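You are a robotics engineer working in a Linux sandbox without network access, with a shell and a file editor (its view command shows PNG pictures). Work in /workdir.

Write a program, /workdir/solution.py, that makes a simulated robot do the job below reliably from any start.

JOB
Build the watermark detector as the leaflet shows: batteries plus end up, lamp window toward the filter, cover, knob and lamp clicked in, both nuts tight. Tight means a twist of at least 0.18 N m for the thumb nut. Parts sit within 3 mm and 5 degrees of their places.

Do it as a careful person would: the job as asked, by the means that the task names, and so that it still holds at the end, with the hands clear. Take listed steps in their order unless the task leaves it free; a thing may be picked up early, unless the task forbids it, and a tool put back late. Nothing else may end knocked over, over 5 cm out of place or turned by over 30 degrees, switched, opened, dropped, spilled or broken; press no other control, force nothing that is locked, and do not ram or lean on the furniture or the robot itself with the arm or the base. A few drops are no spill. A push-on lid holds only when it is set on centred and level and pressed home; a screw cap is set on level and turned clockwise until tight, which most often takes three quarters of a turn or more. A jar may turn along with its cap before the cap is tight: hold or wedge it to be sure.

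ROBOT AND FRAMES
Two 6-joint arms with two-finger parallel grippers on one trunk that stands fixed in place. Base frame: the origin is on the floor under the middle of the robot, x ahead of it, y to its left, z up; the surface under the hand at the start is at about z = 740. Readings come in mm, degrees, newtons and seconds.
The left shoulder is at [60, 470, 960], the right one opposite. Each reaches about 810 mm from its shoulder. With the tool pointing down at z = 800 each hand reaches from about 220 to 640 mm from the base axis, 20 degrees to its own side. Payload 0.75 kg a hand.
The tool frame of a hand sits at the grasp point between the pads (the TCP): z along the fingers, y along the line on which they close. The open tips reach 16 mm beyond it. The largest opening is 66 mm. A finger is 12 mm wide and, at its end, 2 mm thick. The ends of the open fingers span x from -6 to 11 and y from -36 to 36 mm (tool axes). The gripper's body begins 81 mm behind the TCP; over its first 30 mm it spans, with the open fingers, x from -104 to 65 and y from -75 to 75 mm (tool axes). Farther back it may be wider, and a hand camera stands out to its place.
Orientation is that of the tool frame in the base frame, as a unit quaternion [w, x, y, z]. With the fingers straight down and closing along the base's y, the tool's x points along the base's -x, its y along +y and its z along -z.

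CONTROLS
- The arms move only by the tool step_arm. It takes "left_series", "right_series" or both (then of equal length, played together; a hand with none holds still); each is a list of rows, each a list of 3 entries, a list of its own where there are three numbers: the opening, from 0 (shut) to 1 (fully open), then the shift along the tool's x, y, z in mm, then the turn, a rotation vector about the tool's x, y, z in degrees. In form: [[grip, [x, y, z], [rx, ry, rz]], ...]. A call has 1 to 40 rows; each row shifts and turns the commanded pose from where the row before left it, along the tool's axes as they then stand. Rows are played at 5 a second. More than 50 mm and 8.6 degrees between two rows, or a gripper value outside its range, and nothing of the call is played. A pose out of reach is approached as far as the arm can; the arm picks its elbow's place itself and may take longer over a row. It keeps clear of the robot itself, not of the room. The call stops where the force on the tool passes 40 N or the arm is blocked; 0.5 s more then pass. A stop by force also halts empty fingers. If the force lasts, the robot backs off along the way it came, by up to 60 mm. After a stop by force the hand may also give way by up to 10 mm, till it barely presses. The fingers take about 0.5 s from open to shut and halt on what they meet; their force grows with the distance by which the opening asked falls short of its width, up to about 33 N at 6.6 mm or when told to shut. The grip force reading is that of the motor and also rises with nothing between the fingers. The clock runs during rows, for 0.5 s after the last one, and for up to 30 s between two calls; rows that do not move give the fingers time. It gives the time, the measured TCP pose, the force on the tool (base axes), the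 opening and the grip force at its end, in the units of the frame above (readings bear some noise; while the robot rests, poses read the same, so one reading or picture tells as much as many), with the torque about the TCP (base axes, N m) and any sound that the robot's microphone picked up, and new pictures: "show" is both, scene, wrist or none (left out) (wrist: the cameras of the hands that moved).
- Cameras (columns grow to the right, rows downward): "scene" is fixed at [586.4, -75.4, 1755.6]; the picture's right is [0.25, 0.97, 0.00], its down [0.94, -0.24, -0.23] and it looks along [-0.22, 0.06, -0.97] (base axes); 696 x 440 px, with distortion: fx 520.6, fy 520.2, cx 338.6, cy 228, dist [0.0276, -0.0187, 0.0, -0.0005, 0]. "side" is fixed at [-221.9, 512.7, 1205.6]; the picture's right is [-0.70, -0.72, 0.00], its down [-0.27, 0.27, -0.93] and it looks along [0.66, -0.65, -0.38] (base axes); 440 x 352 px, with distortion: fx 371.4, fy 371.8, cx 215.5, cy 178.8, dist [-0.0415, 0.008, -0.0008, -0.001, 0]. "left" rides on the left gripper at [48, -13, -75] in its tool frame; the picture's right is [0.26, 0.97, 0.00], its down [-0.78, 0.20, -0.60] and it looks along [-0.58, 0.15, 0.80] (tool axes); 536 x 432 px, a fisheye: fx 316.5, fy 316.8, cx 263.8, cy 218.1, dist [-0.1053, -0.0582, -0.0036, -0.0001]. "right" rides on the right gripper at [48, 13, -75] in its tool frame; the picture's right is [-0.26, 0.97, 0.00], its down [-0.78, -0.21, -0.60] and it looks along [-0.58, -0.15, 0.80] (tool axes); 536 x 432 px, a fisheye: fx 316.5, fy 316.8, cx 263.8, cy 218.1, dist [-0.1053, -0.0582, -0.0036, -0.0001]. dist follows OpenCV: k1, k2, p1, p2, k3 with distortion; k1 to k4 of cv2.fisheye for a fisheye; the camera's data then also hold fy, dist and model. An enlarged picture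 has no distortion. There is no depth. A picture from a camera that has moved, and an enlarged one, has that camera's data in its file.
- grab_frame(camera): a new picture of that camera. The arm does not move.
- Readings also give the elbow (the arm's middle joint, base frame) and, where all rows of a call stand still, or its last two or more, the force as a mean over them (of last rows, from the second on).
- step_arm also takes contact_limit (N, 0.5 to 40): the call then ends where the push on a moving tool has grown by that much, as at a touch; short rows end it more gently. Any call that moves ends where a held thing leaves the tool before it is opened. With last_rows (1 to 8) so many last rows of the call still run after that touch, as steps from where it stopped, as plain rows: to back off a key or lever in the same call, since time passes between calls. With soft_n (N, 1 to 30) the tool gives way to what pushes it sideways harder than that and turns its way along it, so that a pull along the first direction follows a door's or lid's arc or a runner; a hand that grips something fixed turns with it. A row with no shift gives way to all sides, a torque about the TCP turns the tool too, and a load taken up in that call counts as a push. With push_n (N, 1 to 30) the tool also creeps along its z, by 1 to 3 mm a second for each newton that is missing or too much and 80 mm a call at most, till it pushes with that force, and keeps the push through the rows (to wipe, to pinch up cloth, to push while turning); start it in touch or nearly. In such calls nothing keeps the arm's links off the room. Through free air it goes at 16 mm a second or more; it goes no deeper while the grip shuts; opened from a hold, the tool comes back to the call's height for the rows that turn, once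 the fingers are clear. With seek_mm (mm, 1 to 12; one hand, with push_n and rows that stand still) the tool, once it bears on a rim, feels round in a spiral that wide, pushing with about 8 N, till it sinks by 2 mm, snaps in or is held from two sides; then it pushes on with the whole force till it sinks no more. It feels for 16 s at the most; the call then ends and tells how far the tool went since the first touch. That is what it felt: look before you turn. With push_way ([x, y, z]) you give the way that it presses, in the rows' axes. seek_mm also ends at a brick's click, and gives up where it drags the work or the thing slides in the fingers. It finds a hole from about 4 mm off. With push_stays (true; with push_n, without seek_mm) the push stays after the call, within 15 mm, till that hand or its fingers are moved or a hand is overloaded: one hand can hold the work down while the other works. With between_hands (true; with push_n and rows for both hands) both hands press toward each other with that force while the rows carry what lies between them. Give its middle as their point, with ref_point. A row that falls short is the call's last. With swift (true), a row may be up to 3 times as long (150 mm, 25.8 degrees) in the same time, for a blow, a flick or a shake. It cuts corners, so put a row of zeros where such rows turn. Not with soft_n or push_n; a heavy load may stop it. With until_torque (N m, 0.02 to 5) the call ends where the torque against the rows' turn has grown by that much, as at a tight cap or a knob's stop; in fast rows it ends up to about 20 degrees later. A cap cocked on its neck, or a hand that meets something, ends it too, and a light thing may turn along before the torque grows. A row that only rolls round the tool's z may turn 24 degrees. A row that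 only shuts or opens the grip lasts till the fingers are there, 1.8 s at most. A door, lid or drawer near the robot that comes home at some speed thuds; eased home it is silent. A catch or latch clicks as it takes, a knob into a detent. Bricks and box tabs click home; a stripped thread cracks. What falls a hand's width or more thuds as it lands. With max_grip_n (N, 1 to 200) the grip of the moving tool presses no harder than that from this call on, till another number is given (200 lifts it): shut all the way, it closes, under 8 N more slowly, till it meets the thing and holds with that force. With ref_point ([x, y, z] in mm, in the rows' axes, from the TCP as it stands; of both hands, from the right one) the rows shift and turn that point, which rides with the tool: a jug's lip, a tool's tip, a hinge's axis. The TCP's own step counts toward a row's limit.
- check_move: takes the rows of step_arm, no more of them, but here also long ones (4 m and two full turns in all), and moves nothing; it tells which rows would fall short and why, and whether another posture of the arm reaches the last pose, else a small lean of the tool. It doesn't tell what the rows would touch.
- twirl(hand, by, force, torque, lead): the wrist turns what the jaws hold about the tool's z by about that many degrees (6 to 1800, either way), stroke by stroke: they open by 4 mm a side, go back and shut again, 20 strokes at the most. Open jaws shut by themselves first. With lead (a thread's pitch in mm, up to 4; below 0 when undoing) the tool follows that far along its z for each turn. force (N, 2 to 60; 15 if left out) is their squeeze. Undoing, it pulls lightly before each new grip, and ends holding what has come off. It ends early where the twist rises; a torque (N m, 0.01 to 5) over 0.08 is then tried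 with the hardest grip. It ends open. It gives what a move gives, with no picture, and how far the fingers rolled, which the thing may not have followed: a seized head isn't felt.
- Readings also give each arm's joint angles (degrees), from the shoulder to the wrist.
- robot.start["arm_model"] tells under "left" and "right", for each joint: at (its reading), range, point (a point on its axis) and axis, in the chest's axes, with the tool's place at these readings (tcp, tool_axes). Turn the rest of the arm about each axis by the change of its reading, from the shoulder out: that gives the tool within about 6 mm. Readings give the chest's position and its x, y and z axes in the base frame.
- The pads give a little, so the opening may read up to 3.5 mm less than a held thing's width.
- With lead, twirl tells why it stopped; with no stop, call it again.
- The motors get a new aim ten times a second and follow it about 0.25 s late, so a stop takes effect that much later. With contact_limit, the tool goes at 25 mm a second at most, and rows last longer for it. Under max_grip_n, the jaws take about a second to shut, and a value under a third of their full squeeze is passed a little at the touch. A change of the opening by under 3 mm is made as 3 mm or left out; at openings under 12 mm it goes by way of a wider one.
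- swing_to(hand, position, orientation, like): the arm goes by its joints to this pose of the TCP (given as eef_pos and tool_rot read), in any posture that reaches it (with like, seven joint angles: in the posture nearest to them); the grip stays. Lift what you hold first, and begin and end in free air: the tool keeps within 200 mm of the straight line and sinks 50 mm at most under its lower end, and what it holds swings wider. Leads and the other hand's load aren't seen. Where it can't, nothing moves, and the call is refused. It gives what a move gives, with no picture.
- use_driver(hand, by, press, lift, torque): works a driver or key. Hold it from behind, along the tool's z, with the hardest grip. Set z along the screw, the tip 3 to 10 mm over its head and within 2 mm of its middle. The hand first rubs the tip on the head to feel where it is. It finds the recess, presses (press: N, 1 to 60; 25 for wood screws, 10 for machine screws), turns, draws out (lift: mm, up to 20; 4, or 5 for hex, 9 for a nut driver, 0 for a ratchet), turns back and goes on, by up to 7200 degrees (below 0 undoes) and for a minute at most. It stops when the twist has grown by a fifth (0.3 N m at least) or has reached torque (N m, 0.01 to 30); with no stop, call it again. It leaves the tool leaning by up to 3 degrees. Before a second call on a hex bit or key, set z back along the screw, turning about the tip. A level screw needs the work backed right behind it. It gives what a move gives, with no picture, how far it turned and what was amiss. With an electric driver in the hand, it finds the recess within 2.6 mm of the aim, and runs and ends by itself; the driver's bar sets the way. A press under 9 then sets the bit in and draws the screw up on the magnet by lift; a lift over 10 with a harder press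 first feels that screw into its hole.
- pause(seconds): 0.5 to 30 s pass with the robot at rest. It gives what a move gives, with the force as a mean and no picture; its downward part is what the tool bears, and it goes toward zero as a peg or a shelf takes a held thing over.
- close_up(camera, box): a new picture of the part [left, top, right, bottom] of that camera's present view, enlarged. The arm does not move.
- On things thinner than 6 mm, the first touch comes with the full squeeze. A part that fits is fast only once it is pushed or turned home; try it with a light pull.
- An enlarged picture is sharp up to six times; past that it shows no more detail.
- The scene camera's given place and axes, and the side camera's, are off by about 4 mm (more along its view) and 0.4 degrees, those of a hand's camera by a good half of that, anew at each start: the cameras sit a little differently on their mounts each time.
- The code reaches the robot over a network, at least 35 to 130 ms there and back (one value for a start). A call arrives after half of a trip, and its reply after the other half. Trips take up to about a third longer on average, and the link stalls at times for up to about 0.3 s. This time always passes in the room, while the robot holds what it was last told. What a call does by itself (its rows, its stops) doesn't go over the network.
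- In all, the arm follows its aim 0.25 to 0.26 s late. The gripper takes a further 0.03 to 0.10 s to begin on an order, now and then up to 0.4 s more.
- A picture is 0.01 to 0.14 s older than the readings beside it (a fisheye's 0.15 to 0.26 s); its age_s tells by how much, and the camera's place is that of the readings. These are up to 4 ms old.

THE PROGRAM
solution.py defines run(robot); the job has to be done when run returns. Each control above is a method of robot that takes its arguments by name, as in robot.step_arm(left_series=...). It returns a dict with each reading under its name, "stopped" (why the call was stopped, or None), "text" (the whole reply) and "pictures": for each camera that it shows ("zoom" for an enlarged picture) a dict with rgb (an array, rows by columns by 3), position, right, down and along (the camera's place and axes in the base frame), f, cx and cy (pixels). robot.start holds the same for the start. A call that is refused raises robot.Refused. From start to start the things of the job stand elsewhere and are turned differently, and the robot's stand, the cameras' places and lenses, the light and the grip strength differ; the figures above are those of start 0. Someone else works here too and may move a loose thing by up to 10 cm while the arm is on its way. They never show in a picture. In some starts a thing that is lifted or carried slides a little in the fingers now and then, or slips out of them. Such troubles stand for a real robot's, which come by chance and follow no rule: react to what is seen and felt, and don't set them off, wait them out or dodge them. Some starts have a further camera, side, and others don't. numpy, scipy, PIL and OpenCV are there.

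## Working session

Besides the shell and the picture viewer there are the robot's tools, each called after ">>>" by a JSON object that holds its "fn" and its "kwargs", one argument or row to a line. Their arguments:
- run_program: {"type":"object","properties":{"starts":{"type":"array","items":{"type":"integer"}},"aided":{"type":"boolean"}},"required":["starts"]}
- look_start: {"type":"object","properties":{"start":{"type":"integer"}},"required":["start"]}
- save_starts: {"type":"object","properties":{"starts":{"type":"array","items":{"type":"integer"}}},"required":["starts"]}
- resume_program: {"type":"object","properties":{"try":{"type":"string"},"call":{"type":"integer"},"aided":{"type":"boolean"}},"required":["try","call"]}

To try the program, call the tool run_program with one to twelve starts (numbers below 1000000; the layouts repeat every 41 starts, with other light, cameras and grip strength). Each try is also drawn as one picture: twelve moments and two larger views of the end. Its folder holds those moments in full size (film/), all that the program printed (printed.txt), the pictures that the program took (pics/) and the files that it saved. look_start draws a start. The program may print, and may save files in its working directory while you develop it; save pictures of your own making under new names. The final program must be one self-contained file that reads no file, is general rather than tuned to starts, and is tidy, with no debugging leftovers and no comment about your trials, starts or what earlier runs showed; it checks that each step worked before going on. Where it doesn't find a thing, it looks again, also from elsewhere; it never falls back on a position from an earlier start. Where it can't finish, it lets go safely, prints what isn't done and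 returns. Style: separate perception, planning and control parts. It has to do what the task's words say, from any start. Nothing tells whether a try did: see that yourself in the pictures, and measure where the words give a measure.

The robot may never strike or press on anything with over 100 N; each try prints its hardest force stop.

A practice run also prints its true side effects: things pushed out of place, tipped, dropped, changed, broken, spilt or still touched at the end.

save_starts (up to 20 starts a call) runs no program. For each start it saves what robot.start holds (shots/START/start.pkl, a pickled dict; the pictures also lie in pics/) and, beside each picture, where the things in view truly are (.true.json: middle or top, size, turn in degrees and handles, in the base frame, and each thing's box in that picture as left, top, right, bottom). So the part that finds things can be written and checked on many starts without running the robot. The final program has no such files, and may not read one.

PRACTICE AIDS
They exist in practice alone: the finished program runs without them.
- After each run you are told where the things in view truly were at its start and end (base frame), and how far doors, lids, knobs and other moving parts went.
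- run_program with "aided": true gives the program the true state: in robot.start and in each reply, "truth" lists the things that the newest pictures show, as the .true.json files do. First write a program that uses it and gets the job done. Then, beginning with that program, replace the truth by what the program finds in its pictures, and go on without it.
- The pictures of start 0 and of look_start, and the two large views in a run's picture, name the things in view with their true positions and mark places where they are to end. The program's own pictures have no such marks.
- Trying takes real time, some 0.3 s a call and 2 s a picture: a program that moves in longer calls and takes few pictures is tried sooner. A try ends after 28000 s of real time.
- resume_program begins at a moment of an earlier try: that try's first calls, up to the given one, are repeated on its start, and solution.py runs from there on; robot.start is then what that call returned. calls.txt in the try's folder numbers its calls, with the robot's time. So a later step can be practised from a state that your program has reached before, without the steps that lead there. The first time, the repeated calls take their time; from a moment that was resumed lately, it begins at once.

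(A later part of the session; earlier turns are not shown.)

```bash
cd /workdir && cat src/d_tracking.py
```

```text
# ======================================================================================
# Perception: pictures, and one Kalman filter over the arms, the cameras and the things
# ======================================================================================

CAMERA_MOUNT = {"left": [48, -13, -75, -31.17, -23.95, 72.44], "right": [48, 13, -75, -25.67, -33.39, 100.8]}
HAND_PLAY = np.array([1.0, 1.0, 1.0, 0.25, 0.25, 0.25])
WOOD_HUE = np.array([0.15, 0.23])
DIRECTIONS = 8


def on_table(spread, twist):
    """The doubt about a thing that stands flat on something."""
    return [spread, spread, 0.05, 0.05, 0.05, twist]


def in_space(spread, twist):
    """The doubt about a thing that may shift and turn in all ways."""
    return [spread] * 3 + [twist] * 3


def tones_of(rgb):
    """Log red over green, log green over blue, and log green."""
    logs = np.log(np.asarray(rgb, np.float32) + 6)
    return np.stack([logs[..., 0] - logs[..., 1], logs[..., 1] - logs[..., 2], logs[..., 1]], axis=-1)


def colours_of(rgb, wood):
    """For each colour name, which pixels may be of it; `wood` is the tone of the table."""
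    tones = tones_of(rgb) - wood
    red, yellow, light = tones[..., 0] + WOOD_HUE[0], tones[..., 1] + WOOD_HUE[1], tones[..., 2]
    grey = (abs(red) < 0.08) & (abs(yellow) < 0.12)
    return {
        "wood": (red > 0.075) & (red < 0.33) & (yellow > np.maximum(0.12, 0.9 * red)) & (yellow < 0.42) & (light > -1.3),
        "blue": (yellow < 0.06) & (red + yellow < np.where(light < -0.4, 0.07, -0.09)),
        "red": (red > 0.33) & (yellow < 0.55 * red),
        "orange": (red > 0.19) & (yellow > 0.9 * red) & (red + yellow > 0.5),
        "yellow": (yellow > 0.5) & (red < 0.5 * yellow),
        "brass": (yellow > np.where(light > 0.35, 0.1, 0.4)) & (red < 0.55 * yellow),
        "green": (red < -0.05) & (yellow > 0.15),
        "grey": grey,
        "dark": grey & (light < 0.1) | (light < -0.6) & (abs(red - 0.1) < 0.2) & (yellow < 0.35),
        "pale": (abs(red - 0.05) < 0.12) & (abs(yellow - 0.12) < 0.18) & (light > -0.7),
        "clear": (abs(red) < 0.11) & (abs(yellow - 0.11) < 0.13) & (abs(light) < 0.45),
    }


class View:
    """One picture, with its lens and the frame of the camera that took it."""

    def __init__(self, picture, camera):
        self.camera = camera
        self.image = cv2.GaussianBlur(picture["rgb"].astype(np.float32), (0, 0), 0.8)
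        self.focal = np.array([picture["f"], picture.get("fy", picture["f"])])
        self.centre = np.array([picture["cx"], picture["cy"]])
        self.dist = np.array(picture.get("dist", np.zeros(4)))
        self.fisheye = picture.get("model") == "fisheye"
        self.valid = np.zeros(self.image.shape[:2], bool)
        self.valid[4:-4, 4:-4] = True
        if self.fisheye:
            rows, columns = np.indices(self.valid.shape)
            self.valid &= np.hypot(columns - self.centre[0], rows - self.centre[1]) < 0.8 * self.focal[0]
        self.slopes = [cv2.Sobel(self.image, -1, 1 - k, k) / 8 for k in (0, 1)]
        self.grain = max(0.5, np.median(np.linalg.norm(self.slopes[0], axis=2)[self.valid]))
        self._edge_maps = {}

    def pixels(self, points):
        """Where points of the camera's frame show."""
        flat = points[:, :2] / np.maximum(points[:, 2:], 1.0)
        square = (flat**2).sum(axis=1, keepdims=True) + 1e-12
        if self.fisheye:
            angle = np.arctan(np.sqrt(square))
            bent = angle * np.polyval([*self.dist[::-1], 1.0], np.minimum(angle, 1.05) ** 2)
            flat = flat * bent / np.sqrt(square)
        else:
            flat = flat * np.polyval([self.dist[1], self.dist[0], 1.0], np.minimum(square, 1.5))
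        return flat * self.focal + self.centre

    def project(self, points):
        return self.pixels(apply(inverse(self.camera.pose()), np.atleast_2d(points)))

    def cells(self, pixels):
        """Row and column indices, kept inside the picture."""
        whole = np.rint(pixels).astype(int)
        return whole[..., 1].clip(0, self.valid.shape[0] - 1), whole[..., 0].clip(0, self.valid.shape[1] - 1)

    def colours_at(self, points):
        return self.image[self.cells(self.project(points))]

    def edge_maps(self, blur):
        """For each direction, how near each pixel is to an edge across that direction."""
        if not self._edge_maps:
            across, down = self.slopes
            xx, xy, yy = (across**2).sum(axis=2), (across * down).sum(axis=2), (down**2).sum(axis=2)
            angles = np.arange(DIRECTIONS, dtype=np.float32)[:, None, None] * np.float32(np.pi / DIRECTIONS)
            steep = np.sqrt(abs(xx * np.cos(angles) ** 2 + xy * np.sin(2 * angles) + yy * np.sin(angles) ** 2))
            around = np.array([cv2.blur(layer, (9, 9)) for layer in steep])
            sharp = steep - np.maximum(1.5 * np.roll(steep, DIRECTIONS // 2, axis=0), around) - np.float32(self.grain)
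            sharp = np.clip(sharp / np.float32(2 + self.grain), 0, 1) * self.valid
            self._edge_maps[0] = [cv2.dilate(layer, np.ones((3, 3))) for layer in sharp]
        if blur not in self._edge_maps:
            self._edge_maps[blur] = np.array([cv2.GaussianBlur(layer, (0, 0), blur) for layer in self._edge_maps[0]])
        return self._edge_maps[blur]

    def edge_scores(self, pixels, normals, blur):
        """How well each of several sets of pixels lies on edges with the given normals."""
        layers = np.rint(np.arctan2(normals[:, 1], normals[:, 0]) / np.pi * DIRECTIONS).astype(int) % DIRECTIONS
        nearness = self.edge_maps(blur)[(layers, *self.cells(pixels))]
        return np.minimum(nearness * max(1.0, blur / 1.8), 1.0).mean(axis=-1)

    def nearest_edges(self, pixels, normals, spread):
        """The distance along each normal to the likeliest edge, and how clear that edge is."""
        reach = np.ceil(2.5 * spread) + 2
        steps = np.arange(-reach, reach + 0.1, 0.5)
        places = pixels[:, None] + steps[:, None] * normals[:, None]
        sideways = (normals[:, ::-1] * [1, -1])[:, None]
        profile = sum(cv2.remap(self.image, (places + k * sideways).astype(np.float32), None, cv2.INTER_CUBIC,
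                                borderMode=cv2.BORDER_REPLICATE) for k in (-1.5, 0.0, 1.5)) / 3
        steep = np.linalg.norm(profile[:, 2:] - profile[:, :-2], axis=2)
        before, here, after = steep[:, :-2], steep[:, 1:-1], steep[:, 2:]
        peak = (here > before) & (here >= after)
        offsets = steps[2:-2] + peak * 0.25 * (before - after) / np.minimum(before - 2 * here + after, -1e-6)
        clear = peak * np.clip((here - 1.5 * self.grain) / (2.5 + self.grain), 0, 1)
        best = np.arange(len(pixels)), (clear * here**0.3 * np.exp(-0.22 * (offsets / spread) ** 2)).argmax(axis=1)
        return offsets[best], clear[best]


class Frame:
    """A pose within a parent frame. The filter shifts and turns it along the parent's axes."""
    freedoms = 6

    def __init__(self, parent, local):
        self.parent, self.local, self.slot = parent, local, None

    def base(self):
        return self.parent.pose() if self.parent else np.eye(4)

    def pose(self):
        return self.base() @ self.local

    def moved(self, local, step):
        after = turn(*step[3:]) @ local
        after[:3, 3] = local[:3, 3] + step[:3]
        return after

    def twists(self):
        """How the world's origin would shift, and the world turn, with each freedom."""
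        axes, spins = self.base()[:3, :3], np.radians(self.base()[:3, :3])
        return np.block([[axes, np.cross(self.pose()[:3, 3], spins.T).T], [np.zeros((3, 3)), spins]])

    def chain(self):
        return [self] + (self.parent.chain() if self.parent else [])


class Joints(Frame):
    """An arm whose joints lie off their readings by an offset and by a sag under gravity."""
    freedoms = 12

    def __init__(self, side):
        super().__init__(None, np.zeros(self.freedoms))
        self.side, self.readings, self.loads = side, np.zeros(6), np.zeros(6)

    def read(self, readings):
        self.readings, self.loads = readings, -jacobian(self.side, readings)[2] / 10

    def angles(self):
        return self.readings + self.local[:6] + self.local[6:] * self.loads

    def readings_for(self, pose):
        angles = joint_angles(self.side, pose)
        return angles - self.local[:6] + self.local[6:] * jacobian(self.side, angles)[2] / 10

    def pose(self):
        return tool_pose(self.side, self.angles())

    def moved(self, local, step):
        return local + step

    def twists(self):
        rates = jacobian(self.side, self.angles())
        spins = np.radians(rates[3:])
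        twists = np.r_[rates[:3] + np.cross(self.pose()[:3, 3], spins.T).T, spins]
        return np.c_[twists, twists * self.loads]


class Thing(Frame):
    """A thing on the table (no parent), in a hand or on another thing."""

    def __init__(self, kind, parent, local):
        super().__init__(parent, local)
        self.kind, self.shape = kind, kind.shape
        self.front_known = kind is not LAMP

    def middle(self):
        return apply(self.pose(), self.kind.middle)

    def top(self):
        return apply(self.pose(), self.shape.corners())[:, 2].max()


class Hand(Frame):
    """The true tool frame, which has some play about where the joints put it."""

    def __init__(self, side):
        super().__init__(Joints(side), np.eye(4))
        self.side, self.joints = side, self.parent
        self.camera = Frame(self, pose_of(CAMERA_MOUNT[side]))
        self.shape, self.seen_at = fingers_shape(FULL_GAP), np.zeros(6)

    def readings_for(self, pose):
        return self.joints.readings_for(pose @ inverse(self.local))


class Tracker:
    """Keeps all frames with their joint uncertainty, and corrects them by the edges in pictures."""

    def __init__(self):
        self.covariance, self.frames, self.things = np.zeros((0, 0)), [], []
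        self.random = np.random.default_rng(0)
        self.hands = {side: Hand(side) for side in SIDES}
        for hand in self.hands.values():
            self.add(hand.joints, [1.0, 1.0, 1.0, 2.0, 2.0, 2.0, 0.0, 0.6, 0.8, 0.8, 0.8, 0.0])
            self.add(hand, HAND_PLAY)
            self.add(hand.camera, [2.0, 2.0, 2.5, 0.2, 0.2, 0.2])

    def add(self, frame, doubt):
        frame.slot = len(self.covariance) + np.arange(frame.freedoms)
        self.covariance = np.pad(self.covariance, (0, frame.freedoms))
        self.frames.append(frame)
        if isinstance(frame, Thing):
            self.things.append(frame)
        self.loosen(frame, doubt)
        return frame

    def remove(self, thing):
        self.things.remove(thing)
        self.frames.remove(thing)
        self.covariance = np.delete(np.delete(self.covariance, thing.slot, 0), thing.slot, 1)
        for frame in self.frames:
            frame.slot = frame.slot - thing.freedoms * (frame.slot[0] > thing.slot[0])

    def loosen(self, frame, doubt):
        self.covariance[frame.slot, frame.slot] += np.square(doubt)

    def attach(self, thing, parent, doubt, pose=None):
        """Makes a thing ride on another frame from now on."""
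        pose = thing.pose() if pose is None else pose
        thing.parent = parent
        thing.local = inverse(thing.base()) @ pose
        self.covariance[thing.slot, :] = self.covariance[:, thing.slot] = 0.0
        self.loosen(thing, doubt)

    def renew_play(self, hand):
        """Forgets a hand's play as far as the arm has moved since its last picture."""
        kept = 0.97 * np.exp(-np.linalg.norm(hand.joints.readings - hand.seen_at) / 25)
        hand.local, hand.seen_at = pose_of(kept * six_of(hand.local)), hand.joints.readings
        self.covariance[hand.slot, :] *= kept
        self.covariance[:, hand.slot] *= kept
        self.loosen(hand, HAND_PLAY * np.sqrt(1 - kept**2))

    def snapshot(self):
        return self.covariance.copy(), [frame.local for frame in self.frames]

    def restore(self, snapshot):
        self.covariance = snapshot[0].copy()
        for frame, local in zip(self.frames, snapshot[1]):
            frame.local = local

    def in_sight(self, view, body, points):
        """Which of a body's own points show in a view."""
        pose, eye = body.pose(), view.camera.pose()[:3, 3]
        world = apply(pose, points)
        shown = view.valid[view.cells(view.project(world))]
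        bearings = unit(world - eye)
        for screen in dict.fromkeys(self.things + [body, view.camera.parent or body]):
            place = screen.pose()
            outline = unit(apply(place, screen.shape.corners()) - eye)
            axis = unit(outline.mean(axis=0))
            behind = shown & (bearings @ axis > (outline @ axis).min() - 0.002)
            if behind.any():
                back = inverse(place)
                for solid in screen.shape.solids:
                    shown[behind] &= ~solid.hides(apply(back, world[behind]), apply(back, eye),
                                                  -0.15 if screen is body else 0.8)
        return shown

    def visible_edges(self, view, body):
        points, tangents = body.shape.edges((inverse(body.pose()) @ view.camera.pose())[:3, 3])
        shown = self.in_sight(view, body, points)
        return points[shown], tangents[shown]

    def wood_near(self, view, point):
        """The tone of the bare table round a point, which tells the colour of the light there."""
        around = np.concatenate([ring(radius, 24) for radius in np.geomspace(25, 300, 16)]) + point[:2]
        around = np.c_[around, np.full(len(around), TABLE)]
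        around = around[self.in_sight(view, Thing(TABLE_TOP, None, np.eye(4)), around)][:90]
        return np.median(tones_of(view.colours_at(around)), axis=0) if len(around) else np.r_[WOOD_HUE, 4.9]

    def colour_score(self, view, thing):
        """The share of a thing's visible patches that have the colour they should."""
        eye = (inverse(thing.pose()) @ view.camera.pose())[:3, 3]
        patches = [(colour, point) for colour, normal, points in thing.shape.patches for point in points
                   if unit(eye - point) @ normal > 0.12]
        points = np.array([point for _, point in patches])
        colours = colours_of(view.colours_at(apply(thing.pose(), points)), self.wood_near(view, thing.middle()))
        right = np.array([colours[colour][k] for k, (colour, _) in enumerate(patches)])
        shown = self.in_sight(view, thing, points)
        return right[shown].sum() / max(shown.sum(), 2)

    def linearise(self, view, body, points, tangents):
        """The pixels of edge points, their normals, and how the pixels move with the state."""
        pose, to_camera = body.pose(), inverse(view.camera.pose())
        world = apply(pose, points)
        pixels, *nudged = [view.pixels(apply(to_camera, world + step)) for step in np.r_[[[0, 0, 0]], 0.1 * np.eye(3)]]
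        rates = np.stack([10 * (moved - pixels) for moved in nudged], axis=2)
        normals = unit(np.einsum("nij,nj->ni", rates, tangents @ pose[:3, :3].T))[:, ::-1] * [-1, 1]
        twists = np.zeros((6, len(self.covariance)))
        for frame in set(body.chain()) ^ set(view.camera.chain()):
            twists[:, frame.slot] = frame.twists() * (1 if frame in body.chain() else -1)
        return pixels, normals, np.concatenate([rates, np.cross(world[:, None], rates)], axis=2), twists

    def search(self, view, pixels, normals, rates, doubt):
        """Tries many twists within a covariance; returns the one that best lays pixels on edges."""
        values, vectors = np.linalg.eigh(doubt)
        root = vectors * np.sqrt(values.clip(0))
        some = slice(None, None, max(1, len(pixels) // 110))
        moves = (rates[some] @ root).reshape(-1, 6)
        values, vectors = np.linalg.eigh(moves.T @ moves / len(moves))
        tries = 1.3 * self.random.standard_normal((int(np.clip(40 * np.sqrt(1 + values / 3).prod(), 300, 9000)), 6))
        tries[0] = 0.0
        for blur in (4.0, 4.0, 2.0, 2.0, 2.0):
            scores = view.edge_scores(pixels[some] + (tries @ moves.T).reshape(len(tries), -1, 2), normals[some], blur)
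            best = tries[np.argsort(0.002 * (tries**2).sum(axis=1) - scores)[:25]]
            steps = self.random.standard_normal((600, 6)) * np.minimum(0.5, 0.35 * blur / np.sqrt(values.clip(1e-9)))
            tries = np.r_[best, np.repeat(best, 24, axis=0) + steps @ vectors.T]
        return root @ best[0]

    def align(self, view, body, doubt=None, needed=0.55, search=True):
        """Fits a body's edges to a view. Returns the share that match, or 0 if the fit is refused."""
        edges = self.visible_edges(view, body)
        if len(edges[0]) < 16:
            return 0.0
        before = self.snapshot()
        if doubt is not None:
            self.loosen(body, doubt)
        pixels, normals, rates, twists = self.linearise(view, body, *edges)
        prior = twists @ self.covariance @ twists.T
        gain = self.covariance @ twists.T
        involved = set(body.chain()) | set(view.camera.chain())

        def move(pull, frames):
            for frame, local in zip(self.frames, before[1]):
                if frame in frames:
                    frame.local = frame.moved(local, gain[frame.slot] @ pull)

        pull = np.zeros(6)
        if search and np.einsum("nij,jk,nik->n", rates, prior, rates).mean() > 2.5**2:
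            pull = np.linalg.pinv(prior, rcond=1e-14) @ self.search(view, pixels, normals, rates, prior)
        for k, spread in enumerate((2.5, 1.8, 1.3, 1.0, 0.8, 0.8)):
            move(pull, involved)
            edges = self.visible_edges(view, body) if k in (0, 3) else edges
            if len(edges[0]) < 16:
                self.restore(before)
                return 0.0
            pixels, normals, rates, _ = self.linearise(view, body, *edges)
            offsets, clear = view.nearest_edges(pixels, normals, spread)
            rows = np.einsum("ni,nij->nj", normals, rates)
            noise = 0.4**2 + 0.15**2 * (rows[:, :3] ** 2).sum(axis=1)
            weights = clear / (1 + (offsets / (1.5 * spread)) ** 2) ** 2 / noise * min(0.5, 50 / len(rows))
            information = rows.T @ (rows * weights[:, None])
            blend = np.linalg.inv(np.eye(6) + information @ prior)
            pull = blend @ (rows.T @ (weights * offsets) + information @ prior @ pull)
        share = np.mean((offsets**2 < 6 * noise) & (clear > 0.25))
        if share < needed or pull @ prior @ pull > 40:
            self.restore(before)
            return 0.0
        move(pull, self.frames)
        self.covariance -= gain @ blend @ information @ gain.T
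        self.covariance = (self.covariance + self.covariance.T) / 2
        return share
```

```bash
cd /workdir && cat src/e_survey.py
```

```text
# ======================================================================================
# Perception: finding the kit on the table
# ======================================================================================

MAP_CORNER, MAP_SIZE = np.array([-100.0, -700.0]), np.array([1100, 1400])
CELL = 2


def fill(grid, corners, value, cell=1):
    """Paints the convex hull of some table points into a map."""
    hull = cv2.convexHull(np.rint((corners[:, :2] - MAP_CORNER)[:, ::-1] * 16 / cell).astype(np.int32))
    return cv2.fillConvexPoly(grid, hull, value, shift=4)


def look_up(grid, points, cell=1):
    cells = np.rint((points[..., :2] - MAP_CORNER) / cell).astype(int)
    return grid[cells[..., 0].clip(0, grid.shape[0] - 1), cells[..., 1].clip(0, grid.shape[1] - 1)]


def disc(radius):
    return cv2.getStructuringElement(cv2.MORPH_ELLIPSE, (2 * radius + 1,) * 2)


def blobs(mask):
    """The middle and the area of each patch of a mask."""
    contours = cv2.findContours(cv2.morphologyEx(mask, cv2.MORPH_CLOSE, disc(2)), cv2.RETR_EXTERNAL, cv2.CHAIN_APPROX_NONE)[0]
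    sums = [cv2.moments(cv2.convexHull(contour)) for contour in contours]
    return [(np.array([m["m01"], m["m10"]]) / m["m00"] * CELL + MAP_CORNER, m["m00"] * CELL**2) for m in sums if m["m00"] > 20]


def thick_spots(mask):
    """The middle and the radius of each thick place of a mask."""
    depth = cv2.distanceTransform(cv2.morphologyEx(mask, cv2.MORPH_CLOSE, disc(9)), cv2.DIST_L2, 5)
    weight = cv2.GaussianBlur(depth, (0, 0), 2) + 6 * cv2.GaussianBlur(mask.astype(np.float32), (0, 0), 14)
    cells = np.argwhere((weight == cv2.dilate(weight, disc(6))) & (depth > 1.9))
    return [(cell * CELL + MAP_CORNER, depth[tuple(cell)] * CELL) for cell in cells]


def table_edge(tones, seen, first, last):
    """The row between two rows of a top view at which the table begins."""
    steps = (tones[4:] - tones[:-4])[first:last]
    known = (seen[4:] & seen[:-4])[first:last]
    jumps = [np.linalg.norm(np.median(step[ok], axis=0) * [3, 3, 1]) if ok.sum() > 30 else 0 for step, ok in zip(steps, known)]
    strong = np.flatnonzero(np.array(jumps) > max(0.1, 0.5 * max(jumps)))
    return first + (strong[-1] + 2 if len(strong) else 0)


def wood_field(tones, usable):
    """The smooth run of the wood's tone over a top view."""
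    x, y = np.meshgrid(np.linspace(-1, 1, tones.shape[0]).clip(-0.5, 0.45), np.linspace(-1, 1, tones.shape[1]).clip(-0.8, 0.8), indexing="ij")
    terms = np.stack([x**i * y**k for i in range(3) for k in range(5 - i)], axis=-1)
    some = usable & (np.indices(usable.shape) % 4 == 0).all(axis=0)
    misses = tones[some] - np.median(tones[some], axis=0)
    for scale in (0.3, 0.2, 0.15, 0.1, 0.07, 0.05, 0.04):
        weights = 1 / (1 + ((misses * [1, 1, 0.3] / scale) ** 2).sum(axis=1, keepdims=True))
        factors = np.linalg.lstsq(terms[some] * weights, tones[some] * weights, rcond=1e-3)[0]
        misses = tones[some] - terms[some] @ factors
    return terms @ factors


class TopView:
    """A picture laid flat on the table top: where the table is, and where it is bare."""

    def __init__(self, view, table=None):
        self.eye = view.camera.pose()[:3, 3]
        x, y = np.indices(MAP_SIZE // CELL) * CELL + MAP_CORNER[:, None, None]
        pixels = view.project(np.c_[x.ravel(), y.ravel(), np.full(x.size, TABLE)]).reshape(*x.shape, 2)
        self.seen = view.valid[view.cells(pixels)]
        rgb = cv2.remap(view.image, pixels.astype(np.float32), None, cv2.INTER_LINEAR)
        tones, self.table = tones_of(rgb), table
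        if table is None:
            self.table = np.zeros(x.shape, np.uint8)
            near = table_edge(tones, self.seen & (abs(y) < 400), 110, 215)
            right = table_edge(tones.transpose(1, 0, 2), (self.seen & (x > x[near, 0]) & (x < 700)).T, 0, 200)
            self.table[near:, right:] = x[near:, right:] < 800
        self.colours = colours_of(rgb, wood_field(tones, self.seen & (self.table > 0) & (x < 640)))
        contrast = tones - tones_of(cv2.medianBlur(rgb.astype(np.uint8), 25))
        black = (contrast[..., 2] < -0.35) & (contrast[..., :2].sum(axis=2) < -0.03)
        self.bare = cv2.morphologyEx(self.table & self.colours["wood"] & self.seen & ~black, cv2.MORPH_OPEN, disc(1))

    def flatten(self, points):
        """Where on the table points in the air seem to lie."""
        return self.eye + (points - self.eye) * (self.eye[2] - TABLE) / np.maximum(self.eye[2] - points[..., 2:], 20)

    def raise_to(self, place, height):
        return place + (self.eye[:2] - place) * height / (self.eye[2] - TABLE)

    def silhouette(self, bodies):
        mask = np.zeros_like(self.table)
        for body in bodies:
            for solid in body.shape.solids:
                fill(mask, self.flatten(apply(body.pose(), solid.corners)), 1, CELL)
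        return mask

    def unexplained(self, bodies):
        """What lies on the table besides some bodies."""
        mask = self.table & self.seen & (1 - self.bare) & (1 - cv2.dilate(self.silhouette(bodies), disc(2)))
        return cv2.morphologyEx(mask, cv2.MORPH_OPEN, disc(1))

    def leaflet_pose(self):
        """The pose of the board that best parts paper from bare wood along its lower border."""
        border = np.array([(x, 0, 0, 1) for x in np.linspace(-200, 200, 13)]
                          + [(210 * side, y, -side, 0) for side in (-1, 1) for y in (8, 20, 32, 44)], float)
        points = np.r_[border[:, :2] + 7 * border[:, 2:], border[:, :2] - 7 * border[:, 2:]]
        points = np.c_[points, LEAFLET_SLOPE * points[:, 1].clip(0)]
        signs = np.repeat([1.0, -1.0], len(border))
        paper = cv2.GaussianBlur(self.seen * self.table - 2 * self.bare.astype(np.float32), (0, 0), 2.5)
        places = np.array(list(itertools.product(range(500, 800, 5), range(-400, 400, 8), [0])), float)
        best = 0.4, None
        for yaw in np.arange(-120, -59, 1.5):
            turned = apply(upright(0, 0, yaw, TABLE), points)
            scores = (look_up(paper, self.flatten(turned + places[:, None]), CELL) * signs).mean(axis=1)
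            if scores.max() > best[0]:
                best = scores.max(), upright(*places[scores.argmax(), :2], yaw, TABLE)
        return best[1]


@dataclass
class Match:
    score: float
    kind: Kind
    pose: np.ndarray
    view: View


class Finder:
    """Finds things in a view; `enlarge(point, radius)` gives a nearer view of a ball."""

    def __init__(self, tracker, view, enlarge):
        self.tracker, self.view, self.enlarge, self.top = tracker, view, enlarge, TopView(view)

    def unexplained(self):
        return self.top.unexplained(self.tracker.things + self.view.camera.chain()[1:2])

    def sweep(self, view, thing, rest, reach):
        """Turns and shifts a thing on its support till its edges fit a view best."""
        kind, origin = thing.kind, thing.local @ inverse(rest)
        period = 360 / kind.turns if lean_of(rest) < 1 else 360
        steps = np.array(list(itertools.product(np.arange(-reach, reach + 0.1, 1.5), repeat=2)))
        best = -1.0, thing.local
        for yaw in [0] if period < 90 else np.arange(0, period, min(6, 300 / kind.radius)):
            thing.local = origin @ turn(z=yaw) @ rest
            points, tangents = self.tracker.visible_edges(view, thing)
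            if len(points) > 16:
                some = slice(None, None, 1 + len(points) // 130)
                pixels, normals, rates, _ = self.tracker.linearise(view, thing, points[some], tangents[some])
                scores = view.edge_scores(pixels + (rates[..., :2] @ steps.T).transpose(2, 0, 1), normals, 2.0)
                if scores.max() > best[0]:
                    best = scores.max(), shift(*steps[scores.argmax()]) @ thing.local
        thing.local = best[1]

    def match(self, kind, pose, rest, strange, reach=9):
        """Fits a kind of thing near a pose, and scores its edges, colours and free outline."""
        tracker, view = self.tracker, self.enlarge(apply(pose, kind.middle), kind.radius + reach + 15)
        before = tracker.snapshot()
        thing = tracker.add(Thing(kind, None, pose), on_table(200, 4))
        self.sweep(view, thing, rest, reach)
        swept, matches = tracker.snapshot(), []
        for yaw in (0, 180)[:1 + (kind.turns == 1 or lean_of(rest) > 1)]:
            tracker.restore(swept)
            thing.local = thing.local @ inverse(rest) @ turn(z=yaw) @ rest
            score = tracker.align(view, thing, needed=0.4, search=False) * (0.4 + 0.6 * tracker.colour_score(view, thing))
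            matches.append(Match(score, kind, thing.local, view))
        silhouette = self.top.silhouette([thing])
        border = cv2.dilate(silhouette, disc(4)) > cv2.dilate(silhouette, disc(2))
        tracker.remove(thing)
        tracker.restore(before)
        best = max(matches, key=lambda match: match.score)
        best.score *= 1 - strange[border].sum() / (1 + border.sum())
        return best

    def adopt(self, match):
        thing = self.tracker.add(Thing(match.kind, None, match.pose), on_table(200, 6))
        self.tracker.align(match.view, thing, needed=0.0, search=False)
        self.tracker.loosen(thing, on_table(2, 0.7))
        return thing

    def case(self):
        """The best match for the case, or None."""
        blue = self.top.colours["blue"] & self.top.table
        matches = [self.match(CASE, shift(*self.top.raise_to(place, DECK / 2), TABLE), np.eye(4), blue, 27)
                   for place, radius in thick_spots(cv2.morphologyEx(blue, cv2.MORPH_OPEN, disc(4))) if radius > 48]
        return max((match for match in matches if match.score > 0.4), key=lambda match: match.score, default=None)

    def matches_at(self, place, area, kinds, strange, tumbled):
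        """The matches at a place for those of some kinds that would cover about an area, if given."""
        for kind in dict.fromkeys(kinds):
            for rest in kind.distinct_rests()[:None if kind in tumbled else 1]:
                floor = STAND_FLOOR * (kind is FILTER and lean_of(rest) < 1 and all(
                    np.hypot(*(thing.middle()[:2] - place)) < 25 for thing in self.tracker.things if thing.kind is STAND))
                pose = shift(*self.top.raise_to(place, floor + apply(rest, kind.middle)[2]), TABLE + floor) @ rest
                covered = self.top.silhouette([Thing(kind, None, pose)]).sum() * CELL**2
                if area is None or 0.7 * covered - 450 < area < 1.25 * covered + 900:
                    yield self.match(kind, pose, rest, strange, 18 if area is None else 12)

    def parts(self, kinds, near, tumbled):
        """Adds the parts that it finds, looking near a point first; returns the missing kinds."""
        missing = list(kinds)
        for crowded in (False, True):
            strange, matches = self.unexplained(), []
            spots = [(place, None) for place, _ in thick_spots(strange)] if crowded else blobs(strange)
            for place, area in sorted(spots, key=lambda spot: np.hypot(*(spot[0] - near)))[:len(missing) + 8]:
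                if all(sum(match.kind is kind and match.score > 0.6 for match in matches) >= missing.count(kind) for kind in missing):
                    break
                here = sorted(self.matches_at(place, area, missing, strange, tumbled), key=lambda match: -match.score)
                matches += here[:1]
            for match in sorted(matches, key=lambda match: -match.score):
                silhouette = self.top.silhouette([Thing(match.kind, None, match.pose)]) > 0
                if match.score > 0.36 and match.kind in missing and self.unexplained()[silhouette].mean() > 0.2:
                    self.adopt(match)
                    missing.remove(match.kind)
        return missing


class Scene:
    """What is known of the table and of the things on it."""

    def __init__(self):
        self.tracker = Tracker()
        self.things, self.case = self.tracker.things, None
        self.table = np.zeros(MAP_SIZE // CELL, np.uint8)
        self.ground = np.full(MAP_SIZE, TABLE, np.float32)
        self.stale, self.dropped = True, set()

    def of_kind(self, kind):
        return [thing for thing in self.things if thing.kind is kind]

    def loose_parts(self):
        return [thing for thing in self.things if thing.parent is None and thing.kind not in (CASE, STAND, LEAFLET)]

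    def fitted_parts(self):
        return [thing for thing in self.things if self.case and thing.parent is self.case]

    def is_seated(self, part, socket, height=None):
        """Whether a part is in a socket, with its foot on the seat or at a given height."""
        pose = inverse(self.case.pose() @ socket.at(height or socket.seat)) @ part.pose()
        twisted = not part.kind.is_round and abs(wrap(yaw_of(pose), 360 / part.kind.turns)) > 4
        return np.linalg.norm(pose[:3, 3]) < 2.8 and pose[2, 2] > np.cos(np.radians(5)) and not twisted

    def chart(self, finder):
        """Takes the table's outline from an overview, and whatever else is there as an obstacle."""
        self.table = finder.top.table & finder.top.seen
        clutter = cv2.dilate(cv2.morphologyEx(finder.unexplained(), cv2.MORPH_OPEN, disc(3)), disc(6))
        self.ground = TABLE + CLUTTER_HEIGHT * np.kron(clutter, np.ones((CELL, CELL), np.float32))
        self.ground[:int(TRUNK_FRONT - MAP_CORNER[0])] = TRUNK_TOP

    def doubt(self, part):
        """Makes an obstacle of all the table to which a missing part may have been moved."""
        around = np.zeros_like(self.ground)
        fill(around, ring(100 + part.kind.radius, 24) + part.middle()[:2], part.top())
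        fill(around, apply(self.case.pose(), np.c_[centred(220, 156), np.zeros(4)]), 0)
        self.ground, self.stale = np.maximum(self.ground, around), True


class Eyes:
    """Keeps the scene up to date from the robot's cameras."""

    def __init__(self, robot, scene):
        self.robot, self.scene, self.tracker = robot, scene, scene.tracker
        picture = robot.start["pictures"]["scene"]
        pose = shift(*picture["position"])
        pose[:3, :3] = Rotation.from_matrix(np.c_[picture["right"], picture["down"], picture["along"]]).as_matrix()
        self.camera = self.tracker.add(Frame(None, pose), [8, 8, 0, 0, 0, 0.5])
        self.overview, self.enlargements = None, []

    def enlarge(self, point, radius):
        """An enlarged view of the scene camera that holds a ball."""
        distance = apply(inverse(self.camera.pose()), point)[2]
        size = np.array(self.overview.valid.shape[::-1])
        for view in self.enlargements:
            if (abs(view.project(point)[0] - size / 2) + radius * view.focal / distance < size / 2).all():
                return view
        half = size / 2 * np.clip(max(0.5, 2 * radius / size[1]) * self.overview.focal[0] / distance, 1 / 6, 0.9)
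        middle = self.overview.project(point)[0].clip(half + 1, size - half - 1)
        reply = self.robot.close_up(camera="scene", box=np.r_[middle - half, middle + half].tolist())
        self.enlargements.append(View(reply["pictures"]["zoom"], self.camera))
        return self.enlargements[-1]

    def take_overview(self):
        self.overview = View(self.robot.grab_frame(camera="scene")["pictures"]["scene"], self.camera)
        self.enlargements = []
        return self.overview

    def survey(self, kinds):
        """Finds the case and the loose parts afresh, with the arms parked. Returns the missing kinds."""
        scene, tracker = self.scene, self.tracker
        in_stand = any(part.kind is FILTER and 2 < part.pose()[2, 3] - TABLE < 6 and lean_of(part.pose()) < 5
                       for part in scene.loose_parts())
        for thing in scene.loose_parts() + scene.of_kind(LEAFLET) + scene.of_kind(STAND) * in_stand:
            tracker.remove(thing)
        finder = Finder(tracker, self.take_overview(), self.enlarge)
        leaflet, case = finder.top.leaflet_pose(), finder.case()
        if leaflet is not None:
            tracker.add(Thing(LEAFLET, None, leaflet), on_table(5, 1))
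        if case is None:
            return [CASE]
        if scene.case is None:
            scene.case = finder.adopt(case)
        elif np.linalg.norm(six_of(inverse(scene.case.pose()) @ case.pose)) > 6:
            tracker.attach(scene.case, None, on_table(4, 1), case.pose)
        missing = finder.parts(kinds, case.pose[:2, 3], scene.dropped)
        missing = missing and finder.parts(missing, case.pose[:2, 3], missing)
        if not scene.of_kind(STAND):
            for part in scene.of_kind(FILTER):
                if lean_of(part.pose()) < 5:
                    tracker.add(Thing(STAND, None, shift(z=-STAND_FLOOR) @ part.pose()), on_table(8, 2))
        scene.chart(finder)
        scene.stale = False
        return missing

    def glance(self):
        """The things in whose places the scene camera now sees bare wood."""
        top, gone = TopView(self.take_overview(), self.scene.table), []
        for thing in self.scene.loose_parts() + [self.scene.case]:
            covered = cv2.erode(top.silhouette([thing]), disc(2)) > 0
            if top.bare[covered].sum() > 4 + covered.sum() * (0.2 if thing.kind is CASE else 0.6):
                gone.append(thing)
        return gone

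    def face_lamp(self, view, lamp):
        """Turns the lamp's model so that its window is on the face on which a view shows or leaves it."""
        window = np.array([(x, -10, z) for x in (-6, 0, 6) for z in (40, 44)], float)
        wall, votes = window - [0, 0, 16], []
        poses = LAMP.flips(lamp.local)
        for pose in poses:
            lamp.local = pose
            sight = unit((inverse(lamp.pose()) @ view.camera.pose())[:3, 3] - window.mean(axis=0))
            if sight[1] < -0.25 and self.tracker.in_sight(view, lamp, np.r_[window, wall]).all():
                yellow = [np.median(tones_of(view.colours_at(apply(lamp.pose(), points)))[:, 1]) for points in (window, wall)]
                votes.append(1 if yellow[0] > yellow[1] + 0.2 else -1)
            else:
                votes.append(0)
        lamp.local = poses[np.argmax(votes)]
        lamp.front_known |= any(votes[:2]) or 1 in votes

    def look(self, hand, picture, focus=None):
        """Corrects everything in a hand's picture. Returns the things that it shows."""
        scene, tracker, view = self.scene, self.tracker, View(picture, hand.camera)
        tracker.renew_play(hand)
        if not any(thing.parent is hand for thing in scene.things):
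            tracker.align(view, hand, needed=0.7)
        seen = set()
        if tracker.align(view, scene.case, on_table(0.3, 0.1), 0.7) or tracker.align(view, scene.case, on_table(6, 3), 0.65):
            seen.add(scene.case)
        for thing in scene.fitted_parts()[::-1] + scene.loose_parts() + scene.of_kind(STAND):
            if thing is not focus and np.linalg.norm(thing.middle() - hand.camera.pose()[:3, 3]) < 330:
                if tracker.align(view, thing, on_table(0.1, 0.1) if thing.parent else on_table(0.3, 0.3), 0.75):
                    seen.update(thing.chain())
        if focus not in (None, scene.case):
            flat = focus.parent is None and abs(focus.pose()[2, :3]).max() > 0.999
            doubts = [on_table(1, 1), on_table(7, 10)] if flat else [in_space(0.5, 0.8), in_space(3, 7)]
            if tracker.align(view, focus, doubts[0], 0.7) or tracker.align(view, focus, doubts[1], 0.6):
                seen.add(focus)
                if focus.kind is LAMP:
                    self.face_lamp(view, focus)
        return seen
```

```bash
cd /workdir && cat src/f_planning.py
```

```text
# ======================================================================================
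# Planning: free space, grasps, routes of the parts and paths of the arms
# ======================================================================================

PARKED = {"left": shift(75, 220, 985) @ turn(z=-86) @ turn(y=180), "right": shift(75, -220, 985) @ turn(z=86) @ turn(y=180)}
TRUNK_FRONT, TRUNK_TOP = 170.0, 840.0
CLUTTER_HEIGHT = 30.0
PICK_ROOM, RELEASE_ROOM, NUT_OPENING = 14.0, 7.0, 40.0
NO_LOAD = np.zeros((0, 3))
EASY_REACH, UPRIGHT_REACH = 545.0, 575.0
PAD = np.array([3.5, 0.0, 10.0])


def box_skin(low, high, spacing):
    """Points on the faces of a box."""
    axes = [np.linspace(a, b, 2 + int((b - a) / spacing)) for a, b in zip(low, high)]
    points = np.array(list(itertools.product(*axes)))
    return points[((points == low) | (points == high)).any(axis=1)]


def finger_skin():
    """Points on both fingers when they are shut."""
    points = []
    for z in np.linspace(TIP, -78, 20):
        x0, x1, y0, y1 = [np.interp(-z, -FINGER_SECTIONS[:, 0], column) for column in FINGER_SECTIONS.T[1:]]
        corners = np.array([(x, y + 0.01, z) for x, y in rectangle(x0, x1, y0, y1)])
        for start, end in zip(corners, np.roll(corners, 1, axis=0)):
            points += list(np.linspace(start, end, 1 + int(np.linalg.norm(end - start) / 6), endpoint=False))
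    return np.r_[points, np.array(points) * [1, -1, 1]]


FINGER_SKIN = finger_skin()
BODY_SKIN = np.r_[box_skin((-36, -75, -120), (36, 75, -81), 14), box_skin((-112, -27, -150), (-36, 27, -92), 14),
                  box_skin((34, -28, -100), (65, 28, -66), 14), box_skin((-36, -36, -235), (36, 36, -120), 25)]


def opening_for(width, room):
    return min(FULL_GAP, width + room)


def reach_of(side, points):
    return np.linalg.norm(points[..., :2] - SHOULDER[side][:2], axis=-1)


class Obstacles:
    """Maps of the height of all that is in the way: a tight one for fingers, and a wide one."""

    def __init__(self, ground, placed):
        layers = []
        for kind, pose, margin in placed:
            blocks = [solid.corners for solid in kind.shape.solids]
            if kind is LEAFLET:
                blocks = [[(*corner, (y + 5) * LEAFLET_SLOPE) for corner in rectangle(-220, 220, y, 193)] for y in range(-4, 135, 5)]
            layers += [(apply(pose, block), margin) for block in blocks]
        self.tight = np.zeros_like(ground)
        for corners, margin in sorted(layers, key=lambda layer: layer[0][:, 2].max()):
            fill(self.tight, (corners[:, None, :2] + ring(margin, 8)).reshape(-1, 2), corners[:, 2].max() + margin)
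        self.tight = np.maximum(self.tight, ground)
        self.wide = cv2.dilate(self.tight, np.ones((15, 15))) + 5

    def admits(self, tool, gap):
        """Whether the hand has room at a pose, and so on its way straight down to there."""
        fingers = apply(tool, FINGER_SKIN + np.sign(FINGER_SKIN) * [0, gap / 2, 0])
        if (fingers[:, 2] < look_up(self.tight, fingers)).any():
            return False
        body = apply(tool, BODY_SKIN)
        return (body[:, 2] > look_up(self.wide, body)).all()

    def headroom(self, tool, gap, load):
        """How far the hand and the points of its load are above everything."""
        points = apply(tool, np.r_[FINGER_SKIN + np.sign(FINGER_SKIN) * [0, gap / 2, 0], BODY_SKIN, load])
        return (points[:, 2] - look_up(self.wide, points)).min()


@dataclass
class Grasp:
    """A pose of the tool in a thing's frame."""
    tool: np.ndarray
    width: float
    cost: float = 0.0


@dataclass
class Route:
    """The next pick of a part; it leads to its socket if `direct`, else to another place on the table."""
    part: Thing
    cost: float
    side: str
    grasp: Grasp
    direct: bool


@functools.cache
def grasps_of(kind, way=0, askew=False):
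    """The ways to take a thing in one of its rests; askew ones meet its faces at a slant, for the sake of reach."""
    rest = kind.rests()[way]
    length, depth, tall = abs(rest[:3, :3]) @ kind.size
    handles = [(0, 0, 0, depth), (0, 0, 90, length), *kind.handles * (way < 2)]
    if kind.is_round and way < 2:
        handles = [(0, 0, yaw, length) for yaw in range(0, 180, 15)]
    height, widest = kind.grip_height, FULL_GAP - 8
    tilts = (0, 10, -10, 20, -20, 30, -30, 40, -40, 50) + (35, -35, 45, -45, 55, 60) * askew
    if way:
        height, widest = max(2.5, tall / 2 - 7), FULL_GAP - 1
        tilts = (0, 20, -20, -36, -40, -44, -48, 40, 44, 48, 52)
    cants = (0, 9, -9, 16, -16)[:5 if askew and tall > 25 else 1]
    skews = (0, 9, -9, 18, -18)[:5 if askew and not kind.is_round else 1]
    pad = PAD * [0.3 if kind is NUT else 1, 1, 1]
    grasps = []
    for (x, y, yaw, width), flip, tilt, cant, skew in itertools.product(handles, (0, 180), tilts, cants, skews):
        width += 0.5 * (abs(cant) + abs(skew))
        if width < widest:
            tool = upright(x, y, yaw + flip + skew, 0) @ turn(x=cant) @ turn(y=180 - tilt) @ shift(*-pad)
            tool[2, 3] += height - apply(tool, [(-0.8, 0, TIP), (9.2, 0, TIP)])[:, 2].min()
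            cost = (tilt / 20) ** 2 + (abs(cant) + abs(skew)) / 5 + np.hypot(x, y) / 15 + max(0, width - 48) / 6
            grasps.append(Grasp(inverse(rest) @ tool, width, cost))
    return grasps


def landing_way(kind, grasp):
    """The most nearly upright rest in which a part can be set down from a grasp."""
    downs = [-(rest @ grasp.tool)[2, 2] for rest in kind.rests()]
    return int(np.argmax([down + (down > 0.43) * (2 + rest[2, 2]) for down, rest in zip(downs, kind.rests())]))


@functools.cache
def righting_grasps(kind, way):
    """(cost, side, grasp) for each way to take a tumbled part that lets it be turned toward upright."""
    uprightness = [rest[2, 2] for rest in kind.rests()]
    grasps = [grasp for grasp in grasps_of(kind, way) if way and uprightness[landing_way(kind, grasp)] > uprightness[way] + 0.5]
    return sorted(((grasp.width / 30, side, grasp) for grasp in grasps for side in SIDES), key=lambda option: option[0])


def strain(side, tool):
    """How awkward a pose is for an arm; infinite if it, or the air above it, is out of reach."""
    margin = min(joint_margin(side, tool), joint_margin(side, shift(z=45) @ tool))
    if margin < 3:
        return np.inf
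    return (max(0, 14 - margin) / 8) ** 2 + (joint_angles(side, tool)[5] / 170) ** 4


class Planner:
    """Plans the moves of one thing, or of an empty hand, in the scene as it stands."""

    def __init__(self, scene, moved=None):
        self.scene = scene
        self.placed = [(thing.kind, thing.pose(), 1.0 if scene.case in thing.chain() else 4.0) for thing in scene.things
                       if moved not in thing.chain()]
        self.obstacles = Obstacles(scene.ground, self.placed)

    def cost(self, side, tool, gap):
        cost = strain(side, tool)
        return cost if cost < np.inf and self.obstacles.admits(tool, gap) else np.inf

    def picks(self, kind, pose, options=None):
        """(cost, side, grasp) for each way to take a thing, the best first."""
        if options is None:
            plain, askew = [[(grasp.cost, side, grasp) for grasp in grasps_of(kind, kind.way_of(pose), flag) for side in SIDES]
                            for flag in (False, True)]
            picks = self.picks(kind, pose, plain)
            return picks if picks and picks[0][0] < 4 else self.picks(kind, pose, askew)
        costed = [(cost + 0.5 * self.cost(side, pose @ grasp.tool, opening_for(grasp.width, PICK_ROOM)), side, grasp)
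                  for cost, side, grasp in options]
        return sorted((pick for pick in costed if pick[0] < np.inf), key=lambda pick: pick[0])

    def entry(self, side, grasp, socket):
        """The cost of fitting a part held in a given way, and its seated pose in the case's frame."""
        steepest = {NUT: 5, FILTER: 36}.get(socket.kind, 26)
        if grasp.tool[2, 2] > -np.cos(np.radians(steepest)) or np.hypot(*apply(grasp.tool, PAD)[:2]) > 14:
            return np.inf, None
        case, gap = self.scene.case.pose(), opening_for(grasp.width, RELEASE_ROOM)
        seats = socket.kind.twins(socket.at(socket.seat))
        costs = [self.cost(side, case @ seat @ grasp.tool, gap) for seat in seats]
        return min(costs), seats[np.argmin(costs)]

    def fitting_grasps(self, socket):
        """(cost, side, grasp) for each way to hold a part in which it can be fitted."""
        costs, options = {}, []
        for grasp, side in itertools.product(grasps_of(socket.kind), SIDES):
            key = side, tuple(grasp.tool[2].round(3)) if socket.kind.is_round else id(grasp)
            if key not in costs:
                costs[key] = 2 * grasp.cost + self.entry(side, grasp, socket)[0]
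            if costs[key] < np.inf:
                options.append((costs[key], side, grasp))
        return sorted(options, key=lambda option: option[0])

    def free_places(self, radius, shunned=None):
        """Points of bare table with room for a thing, and how much room each has to spare."""
        bare = (self.scene.table > 0) & (self.obstacles.tight[::CELL, ::CELL] <= TABLE)
        if shunned is not None:
            bare &= shunned == 0
        spare = cv2.distanceTransform(bare.astype(np.uint8), cv2.DIST_L2, 5)[::6, ::6] * CELL - radius
        return np.argwhere(spare > 8) * 6 * CELL + MAP_CORNER, spare[spare > 8]

    def set_down(self, kind, side, grasp, fitting, shunned=None):
        """A pose on the table for a held part from which it can be righted, or taken by a fitting grasp."""
        way = landing_way(kind, grasp)
        rest, fitting = kind.rests()[way], righting_grasps(kind, way) or fitting
        places, spare = self.free_places(min(kind.radius, 45), shunned)
        takers = {taker for _, taker, _ in fitting} or {side}
        farthest = UPRIGHT_REACH + 10 + HAND * np.sin(np.radians(lean_of(rest @ grasp.tool)))
        onward = np.min([reach_of(taker, places) for taker in takers], axis=0)
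        rank = (onward - 490).clip(0) / 30 + (340 - onward).clip(0) / 30 + (40 - spare).clip(0) / 10
        rank += (reach_of(side, places) - farthest + 70).clip(0) / 30 + np.linalg.norm(places - self.scene.case.pose()[:2, 3], axis=1) / 300
        rank[(reach_of(side, places) > farthest) | (onward > UPRIGHT_REACH + 50)] = np.inf
        best = np.inf, None
        for k in np.argsort(rank)[:120]:
            if rank[k] + 1 >= best[0]:
                break
            poses = [upright(*places[k], yaw, TABLE) @ rest for yaw in range(0, 360, 15)]
            costs = [self.cost(side, pose @ grasp.tool, opening_for(grasp.width, PICK_ROOM)) for pose in poses]
            for index in np.argsort(costs)[:1 if kind.is_round and way < 2 else 12]:
                if rank[k] + costs[index] < best[0]:
                    retakes = self.picks(kind, poses[index], [(cost - fitting[0][0], *rest) for cost, *rest in fitting[:48]]) if fitting else [[0]]
                    if retakes and rank[k] + costs[index] + retakes[0][0] < best[0]:
                        best = rank[k] + costs[index] + retakes[0][0], poses[index]
        return best[1]

    def route(self, part, socket=None, shunned=None):
        """The best next pick of a part that is to go into a socket, or out of a shunned area; else None."""
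        kind, pose = part.kind, part.pose()
        way, fitting = kind.way_of(pose), self.fitting_grasps(socket) if socket else []
        direct = [Route(part, *pick, True) for pick in self.picks(kind, pose, [] if way else fitting)[:1]]
        if direct and (direct[0].cost < fitting[0][0] + 4 or kind is FILTER):
            return direct[0]
        tried = set()
        for cost, side, grasp in self.picks(kind, pose, righting_grasps(kind, way)) + self.picks(kind, pose):
            key = side, grasp.width, tuple((pose @ grasp.tool)[2].round(2)), landing_way(kind, grasp)
            if key not in tried and len(tried) < 40 and self.set_down(kind, side, grasp, fitting, shunned) is not None:
                return Route(part, cost + 10, side, grasp, False)
            tried.add(key)
        return direct[0] if direct else None

    def viewpoint(self, point, bearing):
        """An arm and a tool pose in which its camera sees a point from about a bearing; else None."""
        best = np.inf, None
        for side, swerve, tilt, distance in itertools.product(SIDES, (0, 25, -25, 50, -50), (0, 18, -15), (180, 240)):
            tool = turn(z=bearing + 180 + swerve) @ turn(y=180 + tilt)
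            tool[:3, 3] = point - apply(tool @ pose_of(CAMERA_MOUNT[side]), [0, 0, distance])
            cost = strain(side, tool) + (swerve / 40) ** 2 + (tilt / 20) ** 2 + distance / 100
            if cost < best[0] and self.obstacles.headroom(tool, FULL_GAP, NO_LOAD) > 12:
                best = cost, (side, tool)
        return best[1]

    def stroke(self, side, socket):
        """The cost for an arm to turn a nut, the tool's pose, and the rolls between which it has room."""
        q = joint_angles(side, self.scene.case.pose() @ socket.at(socket.seat + 5 + TIP) @ turn(y=180))
        rolls, longest, run = range(-150, 151, 30), [], []
        for roll in rolls:
            run = run + [roll] if self.cost(side, tool_pose(side, [*q[:5], roll]), NUT_OPENING) < np.inf else []
            longest = max(longest, run, key=len)
        if len(longest) < 3:
            return np.inf, None, None
        cost = strain(side, tool_pose(side, [*q[:5], 0])) + (len(rolls) - len(longest)) / 3
        return cost, tool_pose(side, [*q[:5], longest[0]]), (longest[0], longest[-1])

    def swept_by(self, pose, step):
        """The cells of the table over which the case passes on a step."""
        corners = apply(pose, np.c_[centred(CASE.size[0] + 30, CASE.size[1] + 30), np.zeros(4)])
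        return fill(np.zeros_like(self.scene.table), np.r_[corners, corners + [*step, 0]], 1, CELL)

    def station(self, sockets):
        """The step that takes the case to where the arms reach some sockets, and the parts in its way."""
        scene, pose = self.scene, self.scene.case.pose()
        loose = scene.loose_parts()
        fixed = Obstacles(scene.ground, [place for place in self.placed if place[0] in (LEAFLET, STAND)])
        barred = (scene.table == 0) | (fixed.tight[::CELL, ::CELL] > TABLE)
        barred &= self.swept_by(pose, (0, 0)) == 0
        options = []
        for step in itertools.product(range(-210, 61, 10), range(-210, 211, 10)):
            cost = 1.0 * any(step) + np.hypot(*step) / 50 + 2.0 * (np.hypot(*step) > 42)
            for socket in sockets:
                point = apply(pose, [socket.x, socket.y, 0]) + [*step, 0]
                parts = [part.middle() for part in loose if part.kind is socket.kind] or [point]
                cost += min(np.inf if reach_of(side, point) > UPRIGHT_REACH else
                            (max(0, reach_of(side, point) - EASY_REACH) / 30) ** 2
                            + (1 + (socket.kind is FILTER)) * np.mean(reach_of(side, np.array(parts)) > UPRIGHT_REACH + 25) for side in SIDES)
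            options.append((cost, step))
        best = np.inf, None, []
        for cost, step in sorted(options):
            if cost >= best[0]:
                break
            swept = self.swept_by(pose, step) * any(step)
            in_way = [part for part in loose if look_up(swept, apply(part.pose(), skin_of(part.kind)), CELL).any()]
            if cost + 1.5 * len(in_way) < best[0] and not (barred & (swept > 0)).any():
                best = cost + 1.5 * len(in_way), np.array(step, float), in_way
        return best[1:]

    def path(self, side, start, end, gap, load, clearance=16):
        """Tool poses that lead from one pose to another, over all that stands between them."""
        lifted = [shift(z=np.clip(clearance - self.obstacles.headroom(pose, gap, load), 0, 130)) @ pose for pose in (start, end)]
        for height, retreat in sorted(itertools.product(range(780, 1060, 15), (0, 50, 110)), key=sum):
            ends = []
            for pose in lifted:
                inward = unit(SHOULDER[side][:2] - pose[:2, 3]) * retreat * (reach_of(side, pose[:3, 3]) > 450)
                ends.append(shift(*inward, max(0, height - pose[2, 3])) @ pose)
            if min(joint_margin(side, pose) for pose in ends) > 0:
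                stops = [joint_angles(side, pose) for pose in (lifted[0], *ends, lifted[1])]
                between = np.concatenate([np.linspace(a, b, 2 + int(abs(a - b).max() / 2)) for a, b in zip(stops, stops[1:])])
                if all(self.obstacles.headroom(tool_pose(side, q), gap, load) > clearance - 4 for q in between):
                    return [lifted[0], *ends, lifted[1], end]
        return None


@functools.cache
def skin_of(kind):
    width, depth, height = kind.size
    return box_skin((-width / 2, -depth / 2, 0), (width / 2, depth / 2, height), 10)
```

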